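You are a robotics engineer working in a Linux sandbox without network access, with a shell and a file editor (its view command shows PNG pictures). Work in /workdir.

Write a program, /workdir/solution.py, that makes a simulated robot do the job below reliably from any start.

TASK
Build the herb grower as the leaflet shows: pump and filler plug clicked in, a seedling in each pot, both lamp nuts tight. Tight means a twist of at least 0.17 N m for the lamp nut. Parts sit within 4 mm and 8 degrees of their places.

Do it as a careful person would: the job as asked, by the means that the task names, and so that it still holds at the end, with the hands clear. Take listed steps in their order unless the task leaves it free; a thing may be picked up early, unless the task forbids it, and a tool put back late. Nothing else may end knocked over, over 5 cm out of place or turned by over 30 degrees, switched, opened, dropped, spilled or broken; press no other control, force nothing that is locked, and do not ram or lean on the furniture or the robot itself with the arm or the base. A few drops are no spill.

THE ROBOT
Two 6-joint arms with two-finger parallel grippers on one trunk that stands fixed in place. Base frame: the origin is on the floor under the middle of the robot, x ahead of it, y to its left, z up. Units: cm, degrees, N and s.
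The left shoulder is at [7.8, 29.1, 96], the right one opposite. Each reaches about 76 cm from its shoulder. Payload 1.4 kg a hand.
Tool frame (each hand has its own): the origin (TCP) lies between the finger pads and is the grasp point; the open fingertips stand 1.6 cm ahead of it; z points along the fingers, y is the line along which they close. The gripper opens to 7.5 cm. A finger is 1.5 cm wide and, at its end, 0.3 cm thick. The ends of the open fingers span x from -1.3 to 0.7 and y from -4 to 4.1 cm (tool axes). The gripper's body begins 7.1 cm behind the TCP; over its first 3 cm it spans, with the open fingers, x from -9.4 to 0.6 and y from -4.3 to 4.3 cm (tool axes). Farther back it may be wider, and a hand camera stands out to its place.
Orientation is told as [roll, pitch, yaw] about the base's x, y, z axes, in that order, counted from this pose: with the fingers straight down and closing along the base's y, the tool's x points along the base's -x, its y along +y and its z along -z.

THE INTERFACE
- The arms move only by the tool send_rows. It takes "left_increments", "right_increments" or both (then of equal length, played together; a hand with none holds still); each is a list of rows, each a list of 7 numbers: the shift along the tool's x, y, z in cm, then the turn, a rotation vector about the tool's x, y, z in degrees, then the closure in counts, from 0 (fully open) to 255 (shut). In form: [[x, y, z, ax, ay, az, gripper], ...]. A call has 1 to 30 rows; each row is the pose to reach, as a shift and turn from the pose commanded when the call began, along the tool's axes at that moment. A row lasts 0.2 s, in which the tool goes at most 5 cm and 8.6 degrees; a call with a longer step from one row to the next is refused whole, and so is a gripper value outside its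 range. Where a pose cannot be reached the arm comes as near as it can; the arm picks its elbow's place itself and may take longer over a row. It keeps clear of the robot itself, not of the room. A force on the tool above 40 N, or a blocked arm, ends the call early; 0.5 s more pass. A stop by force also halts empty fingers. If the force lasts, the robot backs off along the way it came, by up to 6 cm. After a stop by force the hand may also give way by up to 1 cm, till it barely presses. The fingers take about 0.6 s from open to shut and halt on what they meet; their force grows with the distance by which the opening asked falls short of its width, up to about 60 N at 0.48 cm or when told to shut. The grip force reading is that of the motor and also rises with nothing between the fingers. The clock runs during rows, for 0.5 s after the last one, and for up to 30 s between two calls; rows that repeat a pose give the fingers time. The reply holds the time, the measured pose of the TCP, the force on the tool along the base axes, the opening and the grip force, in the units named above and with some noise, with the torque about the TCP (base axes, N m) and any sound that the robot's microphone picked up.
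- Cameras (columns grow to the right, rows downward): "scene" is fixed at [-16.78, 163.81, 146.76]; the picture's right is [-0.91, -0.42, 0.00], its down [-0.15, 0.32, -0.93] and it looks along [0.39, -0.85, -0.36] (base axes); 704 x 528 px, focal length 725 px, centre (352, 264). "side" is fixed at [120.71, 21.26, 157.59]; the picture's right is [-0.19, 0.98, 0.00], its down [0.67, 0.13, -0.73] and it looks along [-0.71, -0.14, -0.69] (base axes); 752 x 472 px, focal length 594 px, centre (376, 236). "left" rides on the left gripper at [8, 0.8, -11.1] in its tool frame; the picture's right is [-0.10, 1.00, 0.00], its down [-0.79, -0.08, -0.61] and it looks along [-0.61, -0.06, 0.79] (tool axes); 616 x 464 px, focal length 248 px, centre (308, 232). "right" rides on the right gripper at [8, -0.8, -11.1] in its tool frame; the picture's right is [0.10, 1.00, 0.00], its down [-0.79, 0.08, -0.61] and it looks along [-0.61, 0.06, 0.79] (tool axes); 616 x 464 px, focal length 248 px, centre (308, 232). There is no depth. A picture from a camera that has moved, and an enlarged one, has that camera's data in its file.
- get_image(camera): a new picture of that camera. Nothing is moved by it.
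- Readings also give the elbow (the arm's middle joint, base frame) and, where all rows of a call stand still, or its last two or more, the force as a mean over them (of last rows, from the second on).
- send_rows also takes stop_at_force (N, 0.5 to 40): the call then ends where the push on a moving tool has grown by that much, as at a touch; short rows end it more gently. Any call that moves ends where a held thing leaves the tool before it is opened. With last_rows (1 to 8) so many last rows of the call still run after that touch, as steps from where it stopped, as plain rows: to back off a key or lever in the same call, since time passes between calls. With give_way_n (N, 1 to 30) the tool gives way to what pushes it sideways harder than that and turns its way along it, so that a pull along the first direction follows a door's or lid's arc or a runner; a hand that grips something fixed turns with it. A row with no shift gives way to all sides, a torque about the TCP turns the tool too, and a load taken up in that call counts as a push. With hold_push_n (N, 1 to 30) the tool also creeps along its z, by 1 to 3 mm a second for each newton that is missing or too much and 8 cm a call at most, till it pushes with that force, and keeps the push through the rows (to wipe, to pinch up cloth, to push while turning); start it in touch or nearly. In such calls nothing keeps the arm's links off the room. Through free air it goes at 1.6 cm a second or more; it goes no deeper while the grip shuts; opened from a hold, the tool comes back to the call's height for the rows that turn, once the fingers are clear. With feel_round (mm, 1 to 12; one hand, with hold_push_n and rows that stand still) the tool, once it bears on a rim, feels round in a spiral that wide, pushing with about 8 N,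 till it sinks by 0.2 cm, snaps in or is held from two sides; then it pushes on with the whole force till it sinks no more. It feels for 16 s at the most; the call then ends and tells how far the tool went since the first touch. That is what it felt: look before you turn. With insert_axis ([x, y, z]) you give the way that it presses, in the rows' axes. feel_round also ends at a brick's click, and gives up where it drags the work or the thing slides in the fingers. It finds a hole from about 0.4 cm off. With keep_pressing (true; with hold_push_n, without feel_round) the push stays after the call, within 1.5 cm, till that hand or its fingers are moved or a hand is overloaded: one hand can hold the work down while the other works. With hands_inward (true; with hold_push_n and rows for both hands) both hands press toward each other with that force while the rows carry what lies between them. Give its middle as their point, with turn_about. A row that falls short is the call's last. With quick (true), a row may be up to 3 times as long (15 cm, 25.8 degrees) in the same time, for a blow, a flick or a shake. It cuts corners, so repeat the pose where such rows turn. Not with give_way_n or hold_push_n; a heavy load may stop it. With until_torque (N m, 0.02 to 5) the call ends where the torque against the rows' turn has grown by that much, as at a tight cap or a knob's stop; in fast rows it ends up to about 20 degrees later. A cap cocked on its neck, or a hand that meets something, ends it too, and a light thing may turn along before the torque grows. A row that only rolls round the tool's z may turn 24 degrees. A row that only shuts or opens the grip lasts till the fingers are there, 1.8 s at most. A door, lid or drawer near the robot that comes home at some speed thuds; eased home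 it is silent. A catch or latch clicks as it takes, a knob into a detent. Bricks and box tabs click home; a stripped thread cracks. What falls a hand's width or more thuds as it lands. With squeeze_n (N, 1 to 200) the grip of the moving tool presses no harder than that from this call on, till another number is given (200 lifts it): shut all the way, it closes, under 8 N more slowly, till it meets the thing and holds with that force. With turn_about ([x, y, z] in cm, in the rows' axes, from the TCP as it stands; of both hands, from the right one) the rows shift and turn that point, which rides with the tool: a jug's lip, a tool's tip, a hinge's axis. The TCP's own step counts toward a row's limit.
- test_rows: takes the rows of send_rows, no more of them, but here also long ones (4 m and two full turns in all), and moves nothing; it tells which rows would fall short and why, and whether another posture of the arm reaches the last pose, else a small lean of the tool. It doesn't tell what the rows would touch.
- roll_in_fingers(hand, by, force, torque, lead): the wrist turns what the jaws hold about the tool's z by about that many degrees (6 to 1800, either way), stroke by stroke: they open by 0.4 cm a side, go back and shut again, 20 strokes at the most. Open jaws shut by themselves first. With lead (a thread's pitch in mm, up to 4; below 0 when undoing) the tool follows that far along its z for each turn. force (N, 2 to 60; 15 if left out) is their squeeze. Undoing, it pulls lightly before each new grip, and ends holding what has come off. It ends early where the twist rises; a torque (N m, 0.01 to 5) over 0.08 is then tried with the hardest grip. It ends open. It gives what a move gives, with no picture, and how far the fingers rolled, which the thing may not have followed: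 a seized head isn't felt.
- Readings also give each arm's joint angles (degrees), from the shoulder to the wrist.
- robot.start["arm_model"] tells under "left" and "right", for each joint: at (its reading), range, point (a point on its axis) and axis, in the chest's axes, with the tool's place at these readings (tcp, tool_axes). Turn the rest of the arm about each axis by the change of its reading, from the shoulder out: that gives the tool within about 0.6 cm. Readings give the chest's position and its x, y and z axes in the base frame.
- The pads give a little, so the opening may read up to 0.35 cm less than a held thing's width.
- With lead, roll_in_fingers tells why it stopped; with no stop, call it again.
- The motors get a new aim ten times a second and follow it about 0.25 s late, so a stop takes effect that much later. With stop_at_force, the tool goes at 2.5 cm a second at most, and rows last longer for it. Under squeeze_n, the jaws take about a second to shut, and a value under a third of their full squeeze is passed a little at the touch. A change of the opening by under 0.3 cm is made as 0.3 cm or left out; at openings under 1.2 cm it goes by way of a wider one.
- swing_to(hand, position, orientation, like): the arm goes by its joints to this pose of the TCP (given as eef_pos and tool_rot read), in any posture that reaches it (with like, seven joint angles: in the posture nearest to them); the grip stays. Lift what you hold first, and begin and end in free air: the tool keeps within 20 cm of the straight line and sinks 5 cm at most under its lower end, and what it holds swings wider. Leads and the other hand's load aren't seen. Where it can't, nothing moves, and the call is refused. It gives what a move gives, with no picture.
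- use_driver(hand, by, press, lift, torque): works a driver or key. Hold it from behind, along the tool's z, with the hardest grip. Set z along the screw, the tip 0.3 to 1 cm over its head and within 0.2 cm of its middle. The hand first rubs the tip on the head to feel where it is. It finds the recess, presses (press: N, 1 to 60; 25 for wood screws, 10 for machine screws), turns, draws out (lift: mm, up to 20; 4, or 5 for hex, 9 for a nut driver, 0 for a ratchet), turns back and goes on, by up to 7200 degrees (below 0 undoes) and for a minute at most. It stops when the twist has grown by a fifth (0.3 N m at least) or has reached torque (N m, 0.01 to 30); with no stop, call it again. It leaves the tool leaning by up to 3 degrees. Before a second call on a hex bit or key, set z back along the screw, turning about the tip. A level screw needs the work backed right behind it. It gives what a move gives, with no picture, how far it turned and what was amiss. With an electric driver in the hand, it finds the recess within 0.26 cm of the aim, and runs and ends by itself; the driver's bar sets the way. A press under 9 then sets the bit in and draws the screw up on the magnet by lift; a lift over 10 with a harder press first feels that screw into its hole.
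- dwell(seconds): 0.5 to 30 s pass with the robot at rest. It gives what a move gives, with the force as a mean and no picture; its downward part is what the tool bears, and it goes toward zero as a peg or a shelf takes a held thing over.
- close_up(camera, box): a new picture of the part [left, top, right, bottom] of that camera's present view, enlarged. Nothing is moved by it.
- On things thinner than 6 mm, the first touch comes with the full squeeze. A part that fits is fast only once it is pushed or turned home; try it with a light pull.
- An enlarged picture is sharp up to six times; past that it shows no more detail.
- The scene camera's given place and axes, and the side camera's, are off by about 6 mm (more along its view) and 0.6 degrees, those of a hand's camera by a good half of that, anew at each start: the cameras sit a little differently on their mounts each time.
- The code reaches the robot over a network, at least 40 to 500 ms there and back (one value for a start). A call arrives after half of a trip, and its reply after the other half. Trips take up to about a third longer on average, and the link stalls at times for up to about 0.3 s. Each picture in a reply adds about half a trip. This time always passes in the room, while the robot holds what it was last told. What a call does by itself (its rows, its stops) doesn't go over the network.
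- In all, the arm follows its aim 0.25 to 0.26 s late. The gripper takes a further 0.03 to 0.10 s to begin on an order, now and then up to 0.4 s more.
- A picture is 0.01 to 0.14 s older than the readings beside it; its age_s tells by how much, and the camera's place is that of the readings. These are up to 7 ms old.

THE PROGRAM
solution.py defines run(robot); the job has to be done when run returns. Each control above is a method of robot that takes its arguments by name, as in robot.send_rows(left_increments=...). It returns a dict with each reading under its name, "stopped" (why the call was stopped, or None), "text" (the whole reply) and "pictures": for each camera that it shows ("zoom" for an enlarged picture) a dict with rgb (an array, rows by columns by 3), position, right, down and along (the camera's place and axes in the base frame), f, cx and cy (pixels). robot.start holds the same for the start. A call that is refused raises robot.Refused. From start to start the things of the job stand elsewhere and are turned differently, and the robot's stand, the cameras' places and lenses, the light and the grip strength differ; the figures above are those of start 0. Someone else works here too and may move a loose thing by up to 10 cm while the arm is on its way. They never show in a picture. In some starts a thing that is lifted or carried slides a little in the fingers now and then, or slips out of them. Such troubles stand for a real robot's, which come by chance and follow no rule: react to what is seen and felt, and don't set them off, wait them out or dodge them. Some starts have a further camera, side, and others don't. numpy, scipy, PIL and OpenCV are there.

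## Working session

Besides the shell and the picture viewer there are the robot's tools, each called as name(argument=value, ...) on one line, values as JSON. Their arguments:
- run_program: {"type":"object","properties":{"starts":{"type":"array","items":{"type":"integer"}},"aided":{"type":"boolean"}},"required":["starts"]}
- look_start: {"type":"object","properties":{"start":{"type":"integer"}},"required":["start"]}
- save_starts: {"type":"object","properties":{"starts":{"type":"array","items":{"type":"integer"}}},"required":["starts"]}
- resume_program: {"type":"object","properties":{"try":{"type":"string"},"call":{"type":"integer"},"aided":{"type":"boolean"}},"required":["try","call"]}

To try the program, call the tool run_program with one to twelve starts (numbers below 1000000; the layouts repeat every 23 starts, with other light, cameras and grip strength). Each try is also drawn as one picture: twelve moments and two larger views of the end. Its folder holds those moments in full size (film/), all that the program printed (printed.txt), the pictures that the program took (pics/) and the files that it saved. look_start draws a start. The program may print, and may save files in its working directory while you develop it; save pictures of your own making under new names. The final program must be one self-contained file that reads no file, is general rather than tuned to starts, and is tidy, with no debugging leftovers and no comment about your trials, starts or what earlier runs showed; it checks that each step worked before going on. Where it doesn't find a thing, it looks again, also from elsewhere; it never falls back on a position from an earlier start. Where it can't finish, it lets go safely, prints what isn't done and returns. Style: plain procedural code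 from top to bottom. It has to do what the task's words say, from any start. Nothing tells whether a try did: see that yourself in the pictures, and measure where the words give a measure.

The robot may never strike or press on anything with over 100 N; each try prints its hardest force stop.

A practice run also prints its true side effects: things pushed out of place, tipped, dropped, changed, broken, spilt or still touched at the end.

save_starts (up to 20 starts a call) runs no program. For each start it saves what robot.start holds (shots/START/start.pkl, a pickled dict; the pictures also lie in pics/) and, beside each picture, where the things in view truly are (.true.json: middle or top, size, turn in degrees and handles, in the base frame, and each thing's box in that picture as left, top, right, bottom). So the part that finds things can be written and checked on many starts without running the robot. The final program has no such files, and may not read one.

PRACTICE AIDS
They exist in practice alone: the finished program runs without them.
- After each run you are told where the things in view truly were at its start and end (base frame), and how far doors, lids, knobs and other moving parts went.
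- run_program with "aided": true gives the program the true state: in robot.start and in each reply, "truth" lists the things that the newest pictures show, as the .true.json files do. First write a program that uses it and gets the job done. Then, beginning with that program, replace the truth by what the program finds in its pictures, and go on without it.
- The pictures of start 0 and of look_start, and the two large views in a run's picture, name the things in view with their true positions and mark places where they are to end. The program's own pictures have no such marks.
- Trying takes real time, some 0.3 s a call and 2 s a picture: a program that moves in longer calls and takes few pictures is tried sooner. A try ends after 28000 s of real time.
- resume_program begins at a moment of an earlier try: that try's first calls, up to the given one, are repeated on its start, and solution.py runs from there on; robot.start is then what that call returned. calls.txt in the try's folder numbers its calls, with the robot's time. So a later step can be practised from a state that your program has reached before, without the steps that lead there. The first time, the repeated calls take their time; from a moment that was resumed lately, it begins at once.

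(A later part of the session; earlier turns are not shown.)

```bash
cd /workdir; grep -E 'peck|refit' runs/mock4/log.txt | head -24 | cut -c1-170
```

```text
[3 9s]   refit pump n273 m0.98 w0.79 err [-0. -0. -0.] tilt 92.0/92 |
[10 19s]   refit pump n140 m0.99 w0.81 err [0.01 0.02 0.01] tilt 91.8/92 |
[15 25s]   refit pump n273 m0.99 w0.79 err [-0.   -0.01  0.03] tilt 91.9/92 |
[17 28s]   refit pump n256 m1.00 w0.94 err [-0.03 -0.03  0.02] tilt 91.9/92 |
[24 40s]   refit pump n165 m0.99 w0.68 err [-0.02 -0.    0.05] tilt 0.2/0 |
[29 45s]   refit pump n252 m1.00 w0.66 err [-0.01  0.    0.03] tilt 0.1/0 |
[31 49s]   refit pump n260 m0.99 w0.80 err [-0.   -0.01  0.02] tilt 0.2/0 |
[39 62s]   refit pump n196 m0.99 w0.97 err [ 0.01 -0.   -0.  ] tilt 0.2/0 | tank n1044 m0.90 w0.93 err [ 0.03  0.   -0.01] tilt 0.0/0 |
[43 66s]   refit pump n229 m0.99 w0.93 err [ 0.01 -0.01 -0.01] tilt 0.3/0 | tank n703 m0.85 w0.86 err [ 0.02 -0.01 -0.  ] tilt 0.0/0 |
[45 70s]  peck [0.35 0.35] touch [ 0.33  0.33 -0.05] landed [-0.    0.49 -0.04] [0 0 0]
[47 74s]  peck [0. 0.] touch [0.09 0.04 0.  ] landed [-0.38  0.19 -0.05] [0 0 0]
[49 78s]  peck [-0.04 -0.03] touch [-0.08 -0.08  0.04] landed [-0.48  0.12 -0.05] [0 0 0]
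[51 82s]  peck [0.01 0.07] touch [-0.04  0.03 -0.08] landed [-0.42  0.28 -0.07] [0 0 0]
[53 86s]  peck [ 0.05 -0.07] touch [ 0.11 -0.03 -0.  ] landed [-0.34  0.13 -0.07] [0 0 0]
[56 88s]   refit pump n228 m0.99 w0.93 err [ 0. -0. -0.] tilt 0.1/0 | tank n709 m0.85 w0.86 err [ 0.02 -0.   -0.  ] tilt 0.0/0 |
[58 92s]  peck [0.35 0.35] touch [0.39 0.33 0.02] landed [-0.07  0.53 -0.03] [0 0 0]
[60 96s]  peck [-0.  0.] touch [-0.01  0.01  0.01] landed [-0.44  0.18 -0.04] [0 0 0]
[62 100s]  peck [0.09 0.06] touch [0.12 0.06 0.06] landed [-0.32  0.16 -0.05] [0 0 0]
[64 104s]  peck [-0.03 -0.12] touch [-0.   -0.11 -0.01] landed [-0.49  0.11 -0.07] [0 0 0]
[66 108s]  peck [-0.06  0.12] touch [-0.08  0.13  0.04] landed [-0.49  0.26 -0.07] [0 0 0]
[69 111s]   refit pump n229 m0.99 w0.93 err [ 0.01 -0.01 -0.01] tilt 0.1/0 | tank n709 m0.85 w0.86 err [ 0.02 -0.   -0.  ] tilt 0.0/0 |
[71 115s]  peck [0.35 0.35] touch [0.35 0.27 0.05] landed [-0.04  0.54 -0.06] [0 0 0]
[73 119s]  peck [ 0. -0.] touch [0.   0.02 0.01] landed [-0.42  0.24 -0.07] [0 0 0]
[75 123s]  peck [-0.14 -0.06] touch [-0.16  0.02  0.04] landed [-0.54  0.17 -0.06] [0 0 0]
```

run_program(starts=[0,1,2,3,5,6,7,8,9,10,11,12], aided=true)

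```text
start 0: the program ran to its end; ended at 1202 s after 674 calls; force stops 0; side effects: hg plug3 broken; picture: runs/038_start0/film.png
truly, at the start (base frame, cm): grower tank middle [52.0, 12.5, 77.9], turned -90.0 degrees; pot deck middle [64.5, 39.5, 76.4], turned -90.0 degrees; grow pot middle [42.3, 58.2, 75.8], turned 177.0 degrees; seedling plug middle [41.0, -22.0, 78.2], turned -85.0 degrees; grow pot middle [54.0, 43.0, 77.0], turned -90.0 degrees; seedling plug middle [46.2, -14.8, 78.2], turned -53.0 degrees; grow pot middle [43.6, 36.9, 77.0], turned -158.0 degrees; seedling plug middle [37.6, -27.7, 77.3], turned -103.0 degrees; grow pot middle [42.2, 14.3, 77.0], turned -91.0 degrees; seedling plug middle [66.8, -31.1, 77.3], turned -44.0 degrees; lamp post middle [60.6, -17.5, 76.4], turned -90.0 degrees; lamp post middle [60.6, -24.0, 76.4], turned -90.0 degrees; lamp bar middle [66.8, 5.0, 75.7], turned -90.0 degrees; water pump middle [48.1, 51.5, 76.2], turned -147.0 degrees; filler plug middle [37.0, 44.8, 74.9], turned 141.0 degrees; lamp nut middle [57.6, -10.5, 75.5], turned -115.0 degrees
truly, at the end (base frame, cm): grower tank middle [52.0, 12.5, 77.9], turned -90.0 degrees; pot deck middle [52.0, 12.5, 81.7], turned -90.0 degrees; grow pot middle [52.0, 23.0, 80.2], turned 80.0 degrees; seedling plug middle [52.2, 17.7, 81.8], turned -89.0 degrees; grow pot middle [52.1, 17.7, 80.2], turned -163.0 degrees; seedling plug middle [51.9, 22.9, 81.8], turned -10.0 degrees; grow pot middle [52.1, 1.8, 80.2], turned -160.0 degrees; seedling plug middle [52.0, 7.1, 81.8], turned 4.0 degrees; grow pot middle [52.0, 7.2, 80.2], turned 178.0 degrees; seedling plug middle [52.1, 1.9, 81.8], turned 27.0 degrees; lamp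 post middle [52.0, 27.7, 85.9], turned -94.0 degrees; lamp post middle [52.0, -2.7, 85.9], turned -94.0 degrees; lamp bar middle [52.1, 12.6, 93.1], turned -90.0 degrees; water pump middle [52.0, 12.5, 77.9], turned -110.0 degrees; filler plug middle [52.0, 12.5, 83.6], turned 25.0 degrees; lamp nut middle [52.0, -2.7, 94.2], turned -79.0 degrees
real 2709 s, cpu 248 s, 288 MB

start 1: the program ran to its end; ended at 1160 s after 665 calls; force stops 0; side effects: hg plug1 broken; picture: runs/038_start1/film.png
truly, at the start (base frame, cm): grower tank middle [52.0, 7.5, 77.9], turned -90.0 degrees; pot deck middle [64.5, 34.5, 76.4], turned -90.0 degrees; grow pot middle [40.5, 56.1, 76.1], turned 127.0 degrees; seedling plug middle [60.1, -34.4, 78.2], turned 38.0 degrees; grow pot middle [35.4, 42.0, 75.8], turned -111.0 degrees; seedling plug middle [41.7, -43.4, 77.3], turned -145.0 degrees; grow pot middle [35.0, 19.2, 75.8], turned -141.0 degrees; seedling plug middle [37.9, -19.4, 77.3], turned 71.0 degrees; grow pot middle [39.2, 30.0, 77.0], turned -12.0 degrees; seedling plug middle [40.5, -33.5, 78.2], turned 25.0 degrees; lamp post middle [60.6, -22.5, 76.4], turned -90.0 degrees; lamp post middle [60.6, -29.0, 76.4], turned -90.0 degrees; lamp bar middle [66.8, 0.0, 75.7], turned -90.0 degrees; water pump middle [59.4, 57.7, 75.3], turned 11.0 degrees; filler plug middle [50.2, 42.5, 75.8], turned 123.0 degrees; lamp nut middle [55.7, -17.3, 75.5], turned -85.0 degrees
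truly, at the end (base frame, cm): grower tank middle [52.0, 7.5, 77.9], turned -90.0 degrees; pot deck middle [52.0, 7.5, 81.7], turned -90.0 degrees; grow pot middle [52.1, -3.1, 80.2], turned 130.0 degrees; seedling plug middle [52.0, 2.4, 81.8], turned 102.0 degrees; grow pot middle [51.9, 12.8, 80.2], turned -55.0 degrees; seedling plug middle [41.5, -43.3, 77.3], turned -145.0 degrees; grow pot middle [52.0, 18.1, 80.2], turned -72.0 degrees; seedling plug middle [52.0, 18.1, 81.8], turned 72.0 degrees; grow pot middle [51.9, 2.5, 80.2], turned -4.0 degrees; seedling plug middle [51.9, 12.7, 81.8], turned 97.0 degrees; lamp post middle [60.6, -22.5, 76.4], turned -90.0 degrees; lamp post middle [60.6, -29.0, 76.4], turned -90.0 degrees; lamp bar middle [66.8, 0.0, 75.7], turned -90.0 degrees; water pump middle [52.0, 7.5, 77.9], turned 8.0 degrees; filler plug middle [52.0, 7.5, 83.7], turned -89.0 degrees; lamp nut middle [55.7, -17.3, 75.5], turned -85.0 degrees
real 2044 s, cpu 288 s, 340 MB

start 2: the program ran to its end; ended at 1363 s after 680 calls; force stops 0; side effects: hg plug0 broken; picture: runs/038_start2/film.png
truly, at the start (base frame, cm): grower tank middle [52.0, 7.5, 77.9], turned -90.0 degrees; pot deck middle [64.5, 34.5, 76.4], turned -90.0 degrees; grow pot middle [53.4, 56.2, 76.1], turned -54.0 degrees; seedling plug middle [36.3, -25.8, 77.3], turned 5.0 degrees; grow pot middle [53.4, 36.1, 77.0], turned -131.0 degrees; seedling plug middle [56.6, -43.6, 77.3], turned -40.0 degrees; grow pot middle [42.6, 13.3, 77.0], turned -62.0 degrees; seedling plug middle [40.9, -39.6, 75.5], turned 135.0 degrees; grow pot middle [40.3, 29.7, 77.0], turned 133.0 degrees; seedling plug middle [50.8, -44.8, 77.3], turned -175.0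 degrees; lamp post middle [60.6, -22.5, 76.4], turned -90.0 degrees; lamp post middle [60.6, -29.0, 76.4], turned -90.0 degrees; lamp bar middle [66.8, 0.0, 75.7], turned -90.0 degrees; water pump middle [44.5, 52.2, 75.3], turned 72.0 degrees; filler plug middle [44.2, 40.3, 75.8], turned -68.0 degrees; lamp nut middle [49.7, -29.0, 75.5], turned -50.0 degrees
truly, at the end (base frame, cm): grower tank middle [52.0, 7.5, 77.9], turned -90.0 degrees; pot deck middle [51.9, 7.4, 81.7], turned -90.0 degrees; grow pot middle [51.9, 18.0, 80.2], turned -82.0 degrees; seedling plug middle [36.4, -25.9, 77.3], turned 5.0 degrees; grow pot middle [51.8, 12.6, 80.2], turned -52.0 degrees; seedling plug middle [51.8, 2.1, 81.8], turned 7.0 degrees; grow pot middle [51.9, 2.1, 80.2], turned -76.0 degrees; seedling plug middle [51.9, 18.0, 81.8], turned -126.0 degrees; grow pot middle [51.9, -3.1, 80.2], turned 137.0 degrees; seedling plug middle [51.8, 12.6, 81.8], turned -76.0 degrees; lamp post middle [60.6, -22.5, 76.4], turned -90.0 degrees; lamp post middle [60.6, -29.0, 76.4], turned -90.0 degrees; lamp bar middle [66.8, 0.0, 75.7], turned -90.0 degrees; water pump middle [52.0, 7.5, 77.9], turned -30.0 degrees; filler plug middle [51.9, 7.4, 83.6], turned 41.0 degrees; lamp nut middle [49.7, -29.0, 75.5], turned -50.0 degrees
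real 2192 s, cpu 357 s, 338 MB

start 3: the program ran to its end; ended at 1098 s after 629 calls; force stops 0; side effects: none; picture: runs/038_start3/film.png
truly, at the start (base frame, cm): grower tank middle [57.0, 2.5, 77.9], turned -90.0 degrees; pot deck middle [69.5, 29.5, 76.4], turned -90.0 degrees; grow pot middle [49.2, 43.7, 77.0], turned -73.0 degrees; seedling plug middle [55.8, -41.2, 77.3], turned 77.0 degrees; grow pot middle [54.2, 33.5, 77.0], turned 63.0 degrees; seedling plug middle [42.4, -20.9, 77.3], turned 88.0 degrees; grow pot middle [46.9, 13.7, 77.0], turned -118.0 degrees; seedling plug middle [45.4, -37.4, 78.2], turned -164.0 degrees; grow pot middle [47.5, -2.0, 77.0], turned -55.0 degrees; seedling plug middle [53.2, -47.7, 77.3], turned 45.0 degrees; lamp post middle [65.6, -27.5, 76.4], turned -90.0 degrees; lamp post middle [65.6, -34.0, 76.4], turned -90.0 degrees; lamp bar middle [71.8, -5.0, 75.7], turned -90.0 degrees; water pump middle [51.8, 50.5, 75.3], turned -66.0 degrees; filler plug middle [42.9, 39.5, 75.0], turned -6.0 degrees; lamp nut middle [43.2, -28.5, 75.1], turned 55.0 degrees
truly, at the end (base frame, cm): grower tank middle [57.0, 2.5, 77.9], turned -90.0 degrees; pot deck middle [57.0, 2.4, 81.7], turned -90.0 degrees; grow pot middle [57.0, -2.8, 80.2], turned -178.0 degrees; seedling plug middle [57.1, -8.3, 81.8], turned 143.0 degrees; grow pot middle [57.1, 13.0, 80.2], turned -29.0 degrees; seedling plug middle [57.0, 13.1, 81.8], turned 91.0 degrees; grow pot middle [57.0, 7.6, 80.2], turned -94.0 degrees; seedling plug middle [57.1, 7.5, 81.8], turned -175.0 degrees; grow pot middle [57.0, -8.2, 80.2], turned 31.0 degrees; seedling plug middle [57.1, -2.8, 81.8], turned 114.0 degrees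; lamp post middle [57.0, 17.7, 85.9], turned -90.0 degrees; lamp post middle [56.9, -12.6, 85.9], turned -90.0 degrees; lamp bar middle [70.7, -5.1, 75.7], turned -94.0 degrees; water pump middle [57.0, 2.5, 77.9], turned 87.0 degrees; filler plug middle [57.0, 2.4, 83.6], turned -49.0 degrees; lamp nut middle [43.2, -28.5, 75.1], turned 54.0 degrees
real 2223 s, cpu 261 s, 312 MB

start 5: the program ran to its end; ended at 785 s after 452 calls; force stops 0; side effects: hg plug2 broken; hg plug3 broken; picture: runs/038_start5/film.png
truly, at the start (base frame, cm): grower tank middle [35.0, 45.6, 77.9], turned -45.0 degrees; pot deck middle [24.7, 73.5, 76.4], turned -45.0 degrees; grow pot middle [-2.8, 66.7, 77.0], turned 30.0 degrees; seedling plug middle [41.3, 22.5, 78.2], turned -148.0 degrees; grow pot middle [17.9, 66.7, 77.0], turned 70.0 degrees; seedling plug middle [70.0, 13.4, 77.3], turned -148.0 degrees; grow pot middle [20.3, 38.4, 76.1], turned -172.0 degrees; seedling plug middle [74.3, 23.1, 77.3], turned 11.0 degrees; grow pot middle [11.7, 52.6, 77.0], turned -105.0 degrees; seedling plug middle [66.9, 19.9, 78.2], turned -131.0 degrees; lamp post middle [62.3, 30.5, 76.4], turned -45.0 degrees; lamp post middle [66.9, 25.9, 76.4], turned -45.0 degrees; lamp bar middle [50.8, 50.8, 75.7], turned -45.0 degrees; water pump middle [-2.1, 78.1, 75.3], turned 124.0 degrees; filler plug middle [7.8, 63.9, 75.8], turned 21.0 degrees; lamp nut middle [57.0, 32.0, 75.5], turned -125.0 degrees
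truly, at the end (base frame, cm): grower tank middle [35.0, 45.6, 77.9], turned -45.0 degrees; pot deck middle [35.0, 45.5, 81.7], turned -45.0 degrees; grow pot middle [42.4, 38.2, 80.2], turned -167.0 degrees; seedling plug middle [27.4, 52.9, 81.8], turned -75.0 degrees; grow pot middle [31.3, 49.2, 80.2], turned 128.0 degrees; seedling plug middle [31.2, 49.3, 81.8], turned -133.0 degrees; grow pot middle [27.5, 53.0, 80.2], turned 171.0 degrees; seedling plug middle [74.3, 23.2, 77.3], turned 12.0 degrees; grow pot middle [38.7, 41.9, 80.2], turned -157.0 degrees; seedling plug middle [66.8, 20.0, 78.2], turned -131.0 degrees; lamp post middle [62.3, 30.5, 76.4], turned -45.0 degrees; lamp post middle [66.9, 25.9, 76.4], turned -45.0 degrees; lamp bar middle [50.8, 50.8, 75.7], turned -45.0 degrees; water pump middle [35.0, 45.6, 77.9], turned 162.0 degrees; filler plug middle [35.0, 45.5, 83.6], turned -94.0 degrees; lamp nut middle [57.0, 32.0, 75.5], turned -125.0 degrees
real 1571 s, cpu 276 s, 338 MB

start 6: the program ran to its end; ended at 652 s after 342 calls; force stops 1, the hardest at 40 N; side effects: none; picture: runs/038_start6/film.png
truly, at the start (base frame, cm): grower tank middle [51.9, 2.3, 77.9], turned -89.0 degrees; pot deck middle [64.5, 34.5, 76.4], turned -90.0 degrees; grow pot middle [40.3, 43.4, 77.0], turned -166.0 degrees; seedling plug middle [37.2, -24.5, 77.3], turned -128.0 degrees; grow pot middle [52.5, 36.2, 77.0], turned -166.0 degrees; seedling plug middle [36.5, -18.4, 77.3], turned 75.0 degrees; grow pot middle [39.3, 13.8, 77.0], turned -116.0 degrees; seedling plug middle [41.3, -41.3, 77.3], turned -69.0 degrees; grow pot middle [37.1, 22.1, 76.1], turned 105.0 degrees; seedling plug middle [37.2, -35.5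, 77.3], turned -168.0 degrees; lamp post middle [60.6, -22.5, 76.4], turned -90.0 degrees; lamp post middle [60.6, -29.0, 76.4], turned -90.0 degrees; lamp bar middle [66.8, 0.0, 75.7], turned -90.0 degrees; water pump middle [51.6, 55.4, 75.3], turned 9.0 degrees; filler plug middle [44.3, 36.3, 75.8], turned -113.0 degrees; lamp nut middle [48.9, -43.3, 74.6], turned 21.0 degrees
truly, at the end (base frame, cm): grower tank middle [59.2, 3.0, 77.9], turned -84.0 degrees; pot deck middle [64.6, 34.5, 76.4], turned -90.0 degrees; grow pot middle [40.4, 43.4, 77.0], turned -166.0 degrees; seedling plug middle [37.2, -24.5, 77.3], turned -128.0 degrees; grow pot middle [52.6, 36.2, 77.0], turned -166.0 degrees; seedling plug middle [36.5, -18.4, 77.3], turned 75.0 degrees; grow pot middle [39.4, 13.8, 77.0], turned -116.0 degrees; seedling plug middle [41.3, -41.3, 77.3], turned -69.0 degrees; grow pot middle [37.1, 22.1, 76.1], turned 105.0 degrees; seedling plug middle [37.2, -35.5, 77.3], turned -168.0 degrees; lamp post middle [60.7, -22.5, 76.4], turned -90.0 degrees; lamp post middle [60.7, -29.0, 76.4], turned -90.0 degrees; lamp bar middle [67.3, 0.0, 75.7], turned -89.0 degrees; water pump middle [49.3, 2.0, 77.1], turned 97.0 degrees; filler plug middle [44.4, 36.3, 75.8], turned -113.0 degrees; lamp nut middle [48.9, -43.3, 74.6], turned 21.0 degrees
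real 1413 s, cpu 167 s, 334 MB

start 7: the program ran to its end; ended at 1156 s after 639 calls; force stops 0; side effects: hg plug3 on the floor; picture: runs/038_start7/film.png
truly, at the start (base frame, cm): grower tank middle [52.0, 17.5, 77.9], turned -90.0 degrees; pot deck middle [64.5, 44.5, 76.4], turned -90.0 degrees; grow pot middle [46.2, 66.1, 76.1], turned 25.0 degrees; seedling plug middle [37.1, -25.7, 77.3], turned -137.0 degrees; grow pot middle [49.4, 51.5, 77.0], turned 52.0 degrees; seedling plug middle [63.1, -26.0, 77.3], turned -39.0 degrees; grow pot middle [52.5, 44.1, 77.0], turned -79.0 degrees; seedling plug middle [54.4, -5.0, 78.2], turned -87.0 degrees; grow pot middle [35.6, 16.2, 75.8], turned 101.0 degrees; seedling plug middle [50.4, -33.6, 77.3], turned -8.0 degrees; lamp post middle [60.6, -12.5, 76.4], turned -90.0 degrees; lamp post middle [60.6, -19.0, 76.4], turned -90.0 degrees; lamp bar middle [66.8, 10.0, 75.7], turned -90.0 degrees; water pump middle [41.6, 57.4, 76.2], turned -142.0 degrees; filler plug middle [37.1, 46.3, 74.9], turned 78.0 degrees; lamp nut middle [56.1, -27.7, 74.6], turned -103.0 degrees
truly, at the end (base frame, cm): grower tank middle [52.0, 17.5, 77.9], turned -90.0 degrees; pot deck middle [51.9, 17.5, 81.7], turned -90.0 degrees; grow pot middle [52.0, 22.7, 80.2], turned -48.0 degrees; seedling plug middle [51.9, 22.7, 81.8], turned -112.0 degrees; grow pot middle [52.0, 7.0, 80.2], turned -24.0 degrees; seedling plug middle [52.0, 12.4, 81.8], turned -41.0 degrees; grow pot middle [52.0, 12.3, 80.2], turned -171.0 degrees; seedling plug middle [51.9, 28.2, 81.8], turned -76.0 degrees; grow pot middle [51.9, 28.2, 80.2], turned 159.0 degrees; seedling plug middle [5.6, -29.6, 1.5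], turned -104.0 degrees; lamp post middle [60.6, -12.5, 76.4], turned -90.0 degrees; lamp post middle [60.6, -19.0, 76.4], turned -90.0 degrees; lamp bar middle [66.8, 10.0, 75.7], turned -90.0 degrees; water pump middle [52.0, 17.5, 77.9], turned 44.0 degrees; filler plug middle [51.9, 17.5, 83.6], turned 144.0 degrees; lamp nut middle [56.1, -27.7, 74.6], turned -103.0 degrees
real 1950 s, cpu 295 s, 312 MB

start 8: the program ran to its end; ended at 1340 s after 680 calls; force stops 0; side effects: none; picture: runs/038_start8/film.png
truly, at the start (base frame, cm): grower tank middle [52.0, 17.5, 77.9], turned -90.0 degrees; pot deck middle [64.5, 44.5, 76.4], turned -90.0 degrees; grow pot middle [40.1, 65.3, 76.1], turned -12.0 degrees; seedling plug middle [44.6, -32.2, 77.3], turned 141.0 degrees; grow pot middle [55.3, 45.7, 77.0], turned -116.0 degrees; seedling plug middle [64.5, -25.8, 77.3], turned -85.0 degrees; grow pot middle [41.1, 32.5, 77.0], turned -118.0 degrees; seedling plug middle [52.3, -5.5, 78.2], turned -123.0 degrees; grow pot middle [35.7, 43.6, 75.8], turned 75.0 degrees; seedling plug middle [38.2, -29.9, 77.3], turned -33.0 degrees; lamp post middle [60.6, -12.5, 76.4], turned -90.0 degrees; lamp post middle [60.6, -19.0, 76.4], turned -90.0 degrees; lamp bar middle [66.8, 10.0, 75.7], turned -90.0 degrees; water pump middle [51.7, 63.3, 75.3], turned 84.0 degrees; filler plug middle [46.0, 47.5, 75.8], turned -90.0 degrees; lamp nut middle [40.0, -12.4, 75.5], turned 8.0 degrees
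truly, at the end (base frame, cm): grower tank middle [52.0, 17.5, 77.9], turned -90.0 degrees; pot deck middle [51.9, 17.5, 81.7], turned -90.0 degrees; grow pot middle [51.9, 12.4, 80.2], turned -108.0 degrees; seedling plug middle [51.9, 12.4, 81.8], turned 125.0 degrees; grow pot middle [51.9, 22.7, 80.2], turned 145.0 degrees; seedling plug middle [51.9, 6.9, 81.8], turned -74.0 degrees; grow pot middle [52.0, 6.9, 80.2], turned 155.0 degrees; seedling plug middle [51.9, 28.3, 81.8], turned -80.0 degrees; grow pot middle [51.8, 28.2, 80.2], turned -99.0 degrees; seedling plug middle [52.0, 22.7, 81.8], turned -3.0 degrees; lamp post middle [52.0, 32.7, 85.9], turned -95.0 degrees; lamp post middle [52.0, 2.3, 85.9], turned -95.0 degrees; lamp bar middle [51.9, 17.4, 93.1], turned -90.0 degrees; water pump middle [52.0, 17.5, 77.9], turned -117.0 degrees; filler plug middle [51.9, 17.5, 83.6], turned -107.0 degrees; lamp nut middle [52.0, 32.7, 94.2], turned 64.0 degrees
real 2866 s, cpu 267 s, 345 MB

start 9: the program ran to its end; ended at 1676 s after 688 calls; force stops 0; side effects: none; picture: runs/038_start9/film.png
truly, at the start (base frame, cm): grower tank middle [52.0, 17.5, 77.9], turned -90.0 degrees; pot deck middle [64.5, 44.5, 76.4], turned -90.0 degrees; grow pot middle [38.6, 62.8, 76.1], turned 116.0 degrees; seedling plug middle [39.2, -19.5, 78.2], turned -28.0 degrees; grow pot middle [54.0, 48.0, 77.0], turned -90.0 degrees; seedling plug middle [54.7, -22.8, 78.2], turned -92.0 degrees; grow pot middle [39.7, 16.0, 77.0], turned 60.0 degrees; seedling plug middle [38.1, -30.4, 77.3], turned 59.0 degrees; grow pot middle [34.7, 27.1, 75.8], turned 100.0 degrees; seedling plug middle [51.5, -29.8, 77.3], turned -74.0 degrees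; lamp post middle [60.6, -12.5, 76.4], turned -90.0 degrees; lamp post middle [60.6, -19.0, 76.4], turned -90.0 degrees; lamp bar middle [66.8, 10.0, 75.7], turned -90.0 degrees; water pump middle [34.5, 51.7, 75.3], turned -157.0 degrees; filler plug middle [44.2, 49.8, 75.8], turned -14.0 degrees; lamp nut middle [62.2, -22.6, 75.5], turned -109.0 degrees
truly, at the end (base frame, cm): grower tank middle [52.0, 17.5, 77.9], turned -90.0 degrees; pot deck middle [51.9, 17.4, 81.7], turned -90.0 degrees; grow pot middle [51.8, 12.2, 80.2], turned 17.0 degrees; seedling plug middle [51.7, 28.1, 81.8], turned 13.0 degrees; grow pot middle [51.9, 22.7, 80.2], turned -171.0 degrees; seedling plug middle [51.8, 7.0, 81.8], turned -94.0 degrees; grow pot middle [51.8, 7.0, 80.2], turned -33.0 degrees; seedling plug middle [52.0, 22.8, 81.8], turned 106.0 degrees; grow pot middle [51.8, 28.1, 80.2], turned -129.0 degrees; seedling plug middle [51.8, 12.1, 81.8], turned -59.0 degrees; lamp post middle [74.9, -11.4, 75.3], turned 43.0 degrees; lamp post middle [52.3, 32.4, 85.9], turned -90.0 degrees; lamp bar middle [63.3, 22.3, 88.7], turned -42.0 degrees; water pump middle [52.0, 17.5, 77.9], turned -158.0 degrees; filler plug middle [51.9, 17.4, 83.6], turned 77.0 degrees; lamp nut middle [62.2, -22.6, 75.5], turned -109.0 degrees
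real 2783 s, cpu 480 s, 287 MB

start 10: the program ran to its end; ended at 1233 s after 629 calls; force stops 0; side effects: none; picture: runs/038_start10/film.png
truly, at the start (base frame, cm): grower tank middle [52.0, 12.5, 77.9], turned -90.0 degrees; pot deck middle [64.5, 39.5, 76.4], turned -90.0 degrees; grow pot middle [41.7, 52.6, 77.0], turned 126.0 degrees; seedling plug middle [33.9, -21.0, 75.5], turned 94.0 degrees; grow pot middle [51.3, 44.5, 77.0], turned 101.0 degrees; seedling plug middle [49.7, -9.2, 78.2], turned 106.0 degrees; grow pot middle [54.0, 35.0, 77.0], turned -90.0 degrees; seedling plug middle [56.1, -8.5, 78.2], turned 64.0 degrees; grow pot middle [35.7, 34.9, 76.1], turned 77.0 degrees; seedling plug middle [34.0, -26.1, 75.5], turned -93.0 degrees; lamp post middle [60.6, -17.5, 76.4], turned -90.0 degrees; lamp post middle [60.6, -24.0, 76.4], turned -90.0 degrees; lamp bar middle [66.8, 5.0, 75.7], turned -90.0 degrees; water pump middle [53.8, 58.2, 75.3], turned -76.0 degrees; filler plug middle [41.6, 45.5, 75.8], turned 145.0 degrees; lamp nut middle [55.5, -37.7, 74.6], turned -50.0 degrees
truly, at the end (base frame, cm): grower tank middle [51.9, 12.5, 77.9], turned -90.0 degrees; pot deck middle [51.8, 12.4, 81.7], turned -90.0 degrees; grow pot middle [51.8, 1.8, 80.2], turned 34.0 degrees; seedling plug middle [51.9, 7.4, 81.8], turned -51.0 degrees; grow pot middle [51.7, 17.5, 80.2], turned 104.0 degrees; seedling plug middle [51.9, 23.2, 81.8], turned 116.0 degrees; grow pot middle [51.8, 23.1, 80.2], turned -169.0 degrees; seedling plug middle [51.8, 17.5, 81.8], turned 40.0 degrees; grow pot middle [51.9, 7.4, 80.2], turned -179.0 degrees; seedling plug middle [51.8, 1.8, 81.8], turned 33.0 degrees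; lamp post middle [51.8, 27.7, 85.9], turned -95.0 degrees; lamp post middle [51.9, -2.7, 85.9], turned -95.0 degrees; lamp bar middle [51.9, 12.5, 93.1], turned -90.0 degrees; water pump middle [51.9, 12.5, 77.9], turned -180.0 degrees; filler plug middle [51.8, 12.4, 83.6], turned 30.0 degrees; lamp nut middle [51.9, -2.7, 94.2], turned -8.0 degrees
real 2494 s, cpu 253 s, 322 MB

start 11: the program ran to its end; ended at 972 s after 470 calls; force stops 0; side effects: hg plug3 broken; picture: runs/038_start11/film.png
truly, at the start (base frame, cm): grower tank middle [52.0, 7.5, 77.9], turned -90.0 degrees; pot deck middle [64.5, 34.5, 76.4], turned -90.0 degrees; grow pot middle [55.0, 48.2, 77.0], turned -57.0 degrees; seedling plug middle [40.7, -28.8, 78.2], turned 148.0 degrees; grow pot middle [54.0, 39.8, 77.0], turned -140.0 degrees; seedling plug middle [40.0, -33.7, 78.2], turned -6.0 degrees; grow pot middle [39.2, 25.0, 77.0], turned 110.0 degrees; seedling plug middle [36.2, -18.2, 77.3], turned 134.0 degrees; grow pot middle [40.3, 13.1, 77.0], turned -90.0 degrees; seedling plug middle [39.0, -40.4, 77.3], turned 99.0 degrees; lamp post middle [60.6, -22.5, 76.4], turned -90.0 degrees; lamp post middle [60.6, -29.0, 76.4], turned -90.0 degrees; lamp bar middle [66.8, 0.0, 75.7], turned -90.0 degrees; water pump middle [42.8, 45.7, 76.2], turned 143.0 degrees; filler plug middle [45.7, 39.9, 75.8], turned 43.0 degrees; lamp nut middle [53.5, -15.0, 75.5], turned -90.0 degrees
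truly, at the end (base frame, cm): grower tank middle [52.0, 7.5, 77.9], turned -90.0 degrees; pot deck middle [52.0, 7.6, 81.7], turned -90.0 degrees; grow pot middle [51.9, 18.1, 80.2], turned -155.0 degrees; seedling plug middle [51.9, 2.4, 81.8], turned -147.0 degrees; grow pot middle [51.9, 12.7, 80.2], turned -153.0 degrees; seedling plug middle [51.9, 12.8, 81.8], turned -38.0 degrees; grow pot middle [52.2, -2.7, 82.1], turned 154.0 degrees; seedling plug middle [52.1, 18.2, 81.8], turned 157.0 degrees; grow pot middle [51.9, 2.5, 80.2], turned -108.0 degrees; seedling plug middle [55.3, 1.1, 83.1], turned -98.0 degrees; lamp post middle [60.6, -22.5, 76.4], turned -90.0 degrees; lamp post middle [60.6, -29.0, 76.4], turned -90.0 degrees; lamp bar middle [66.8, 0.0, 75.7], turned -90.0 degrees; water pump middle [52.0, 7.5, 77.9], turned -60.0 degrees; filler plug middle [52.0, 7.6, 83.6], turned -21.0 degrees; lamp nut middle [53.5, -15.0, 75.5], turned -90.0 degrees
real 1745 s, cpu 247 s, 309 MB

start 12: the program ran to its end; ended at 819 s after 460 calls; force stops 0; side effects: hg plug2 broken; picture: runs/038_start12/film.png
truly, at the start (base frame, cm): grower tank middle [52.0, 7.5, 77.9], turned -90.0 degrees; pot deck middle [64.5, 34.5, 76.4], turned -90.0 degrees; grow pot middle [53.8, 49.0, 77.0], turned -82.0 degrees; seedling plug middle [55.9, -34.3, 78.2], turned -50.0 degrees; grow pot middle [54.2, 41.9, 77.0], turned -126.0 degrees; seedling plug middle [36.3, -22.8, 77.3], turned 45.0 degrees; grow pot middle [42.4, 19.1, 77.0], turned 158.0 degrees; seedling plug middle [65.4, -43.4, 75.5], turned 43.0 degrees; grow pot middle [55.8, 32.0, 77.0], turned 82.0 degrees; seedling plug middle [57.4, -37.9, 75.5], turned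 153.0 degrees; lamp post middle [60.6, -22.5, 76.4], turned -90.0 degrees; lamp post middle [60.6, -29.0, 76.4], turned -90.0 degrees; lamp bar middle [66.8, 0.0, 75.7], turned -90.0 degrees; water pump middle [49.1, 56.1, 75.3], turned 61.0 degrees; filler plug middle [46.0, 37.5, 75.8], turned -90.0 degrees; lamp nut middle [49.3, -41.4, 74.6], turned 124.0 degrees
truly, at the end (base frame, cm): grower tank middle [51.8, 7.6, 77.9], turned -90.0 degrees; pot deck middle [51.7, 7.5, 81.7], turned -90.0 degrees; grow pot middle [51.8, 18.2, 80.2], turned 176.0 degrees; seedling plug middle [51.8, 12.7, 81.8], turned 35.0 degrees; grow pot middle [51.8, 2.4, 80.2], turned 145.0 degrees; seedling plug middle [51.9, 18.2, 81.8], turned 66.0 degrees; grow pot middle [51.7, -3.0, 80.2], turned 155.0 degrees; seedling plug middle [43.4, -43.4, 75.2], turned 167.0 degrees; grow pot middle [51.7, 12.7, 80.2], turned -173.0 degrees; seedling plug middle [51.8, 2.5, 81.8], turned -36.0 degrees; lamp post middle [60.6, -22.5, 76.4], turned -90.0 degrees; lamp post middle [60.6, -29.0, 76.4], turned -90.0 degrees; lamp bar middle [66.8, 0.0, 75.7], turned -90.0 degrees; water pump middle [51.8, 7.6, 77.9], turned 23.0 degrees; filler plug middle [51.7, 7.5, 83.6], turned 29.0 degrees; lamp nut middle [49.3, -41.4, 74.6], turned 124.0 degrees
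real 1498 s, cpu 229 s, 346 MB
```

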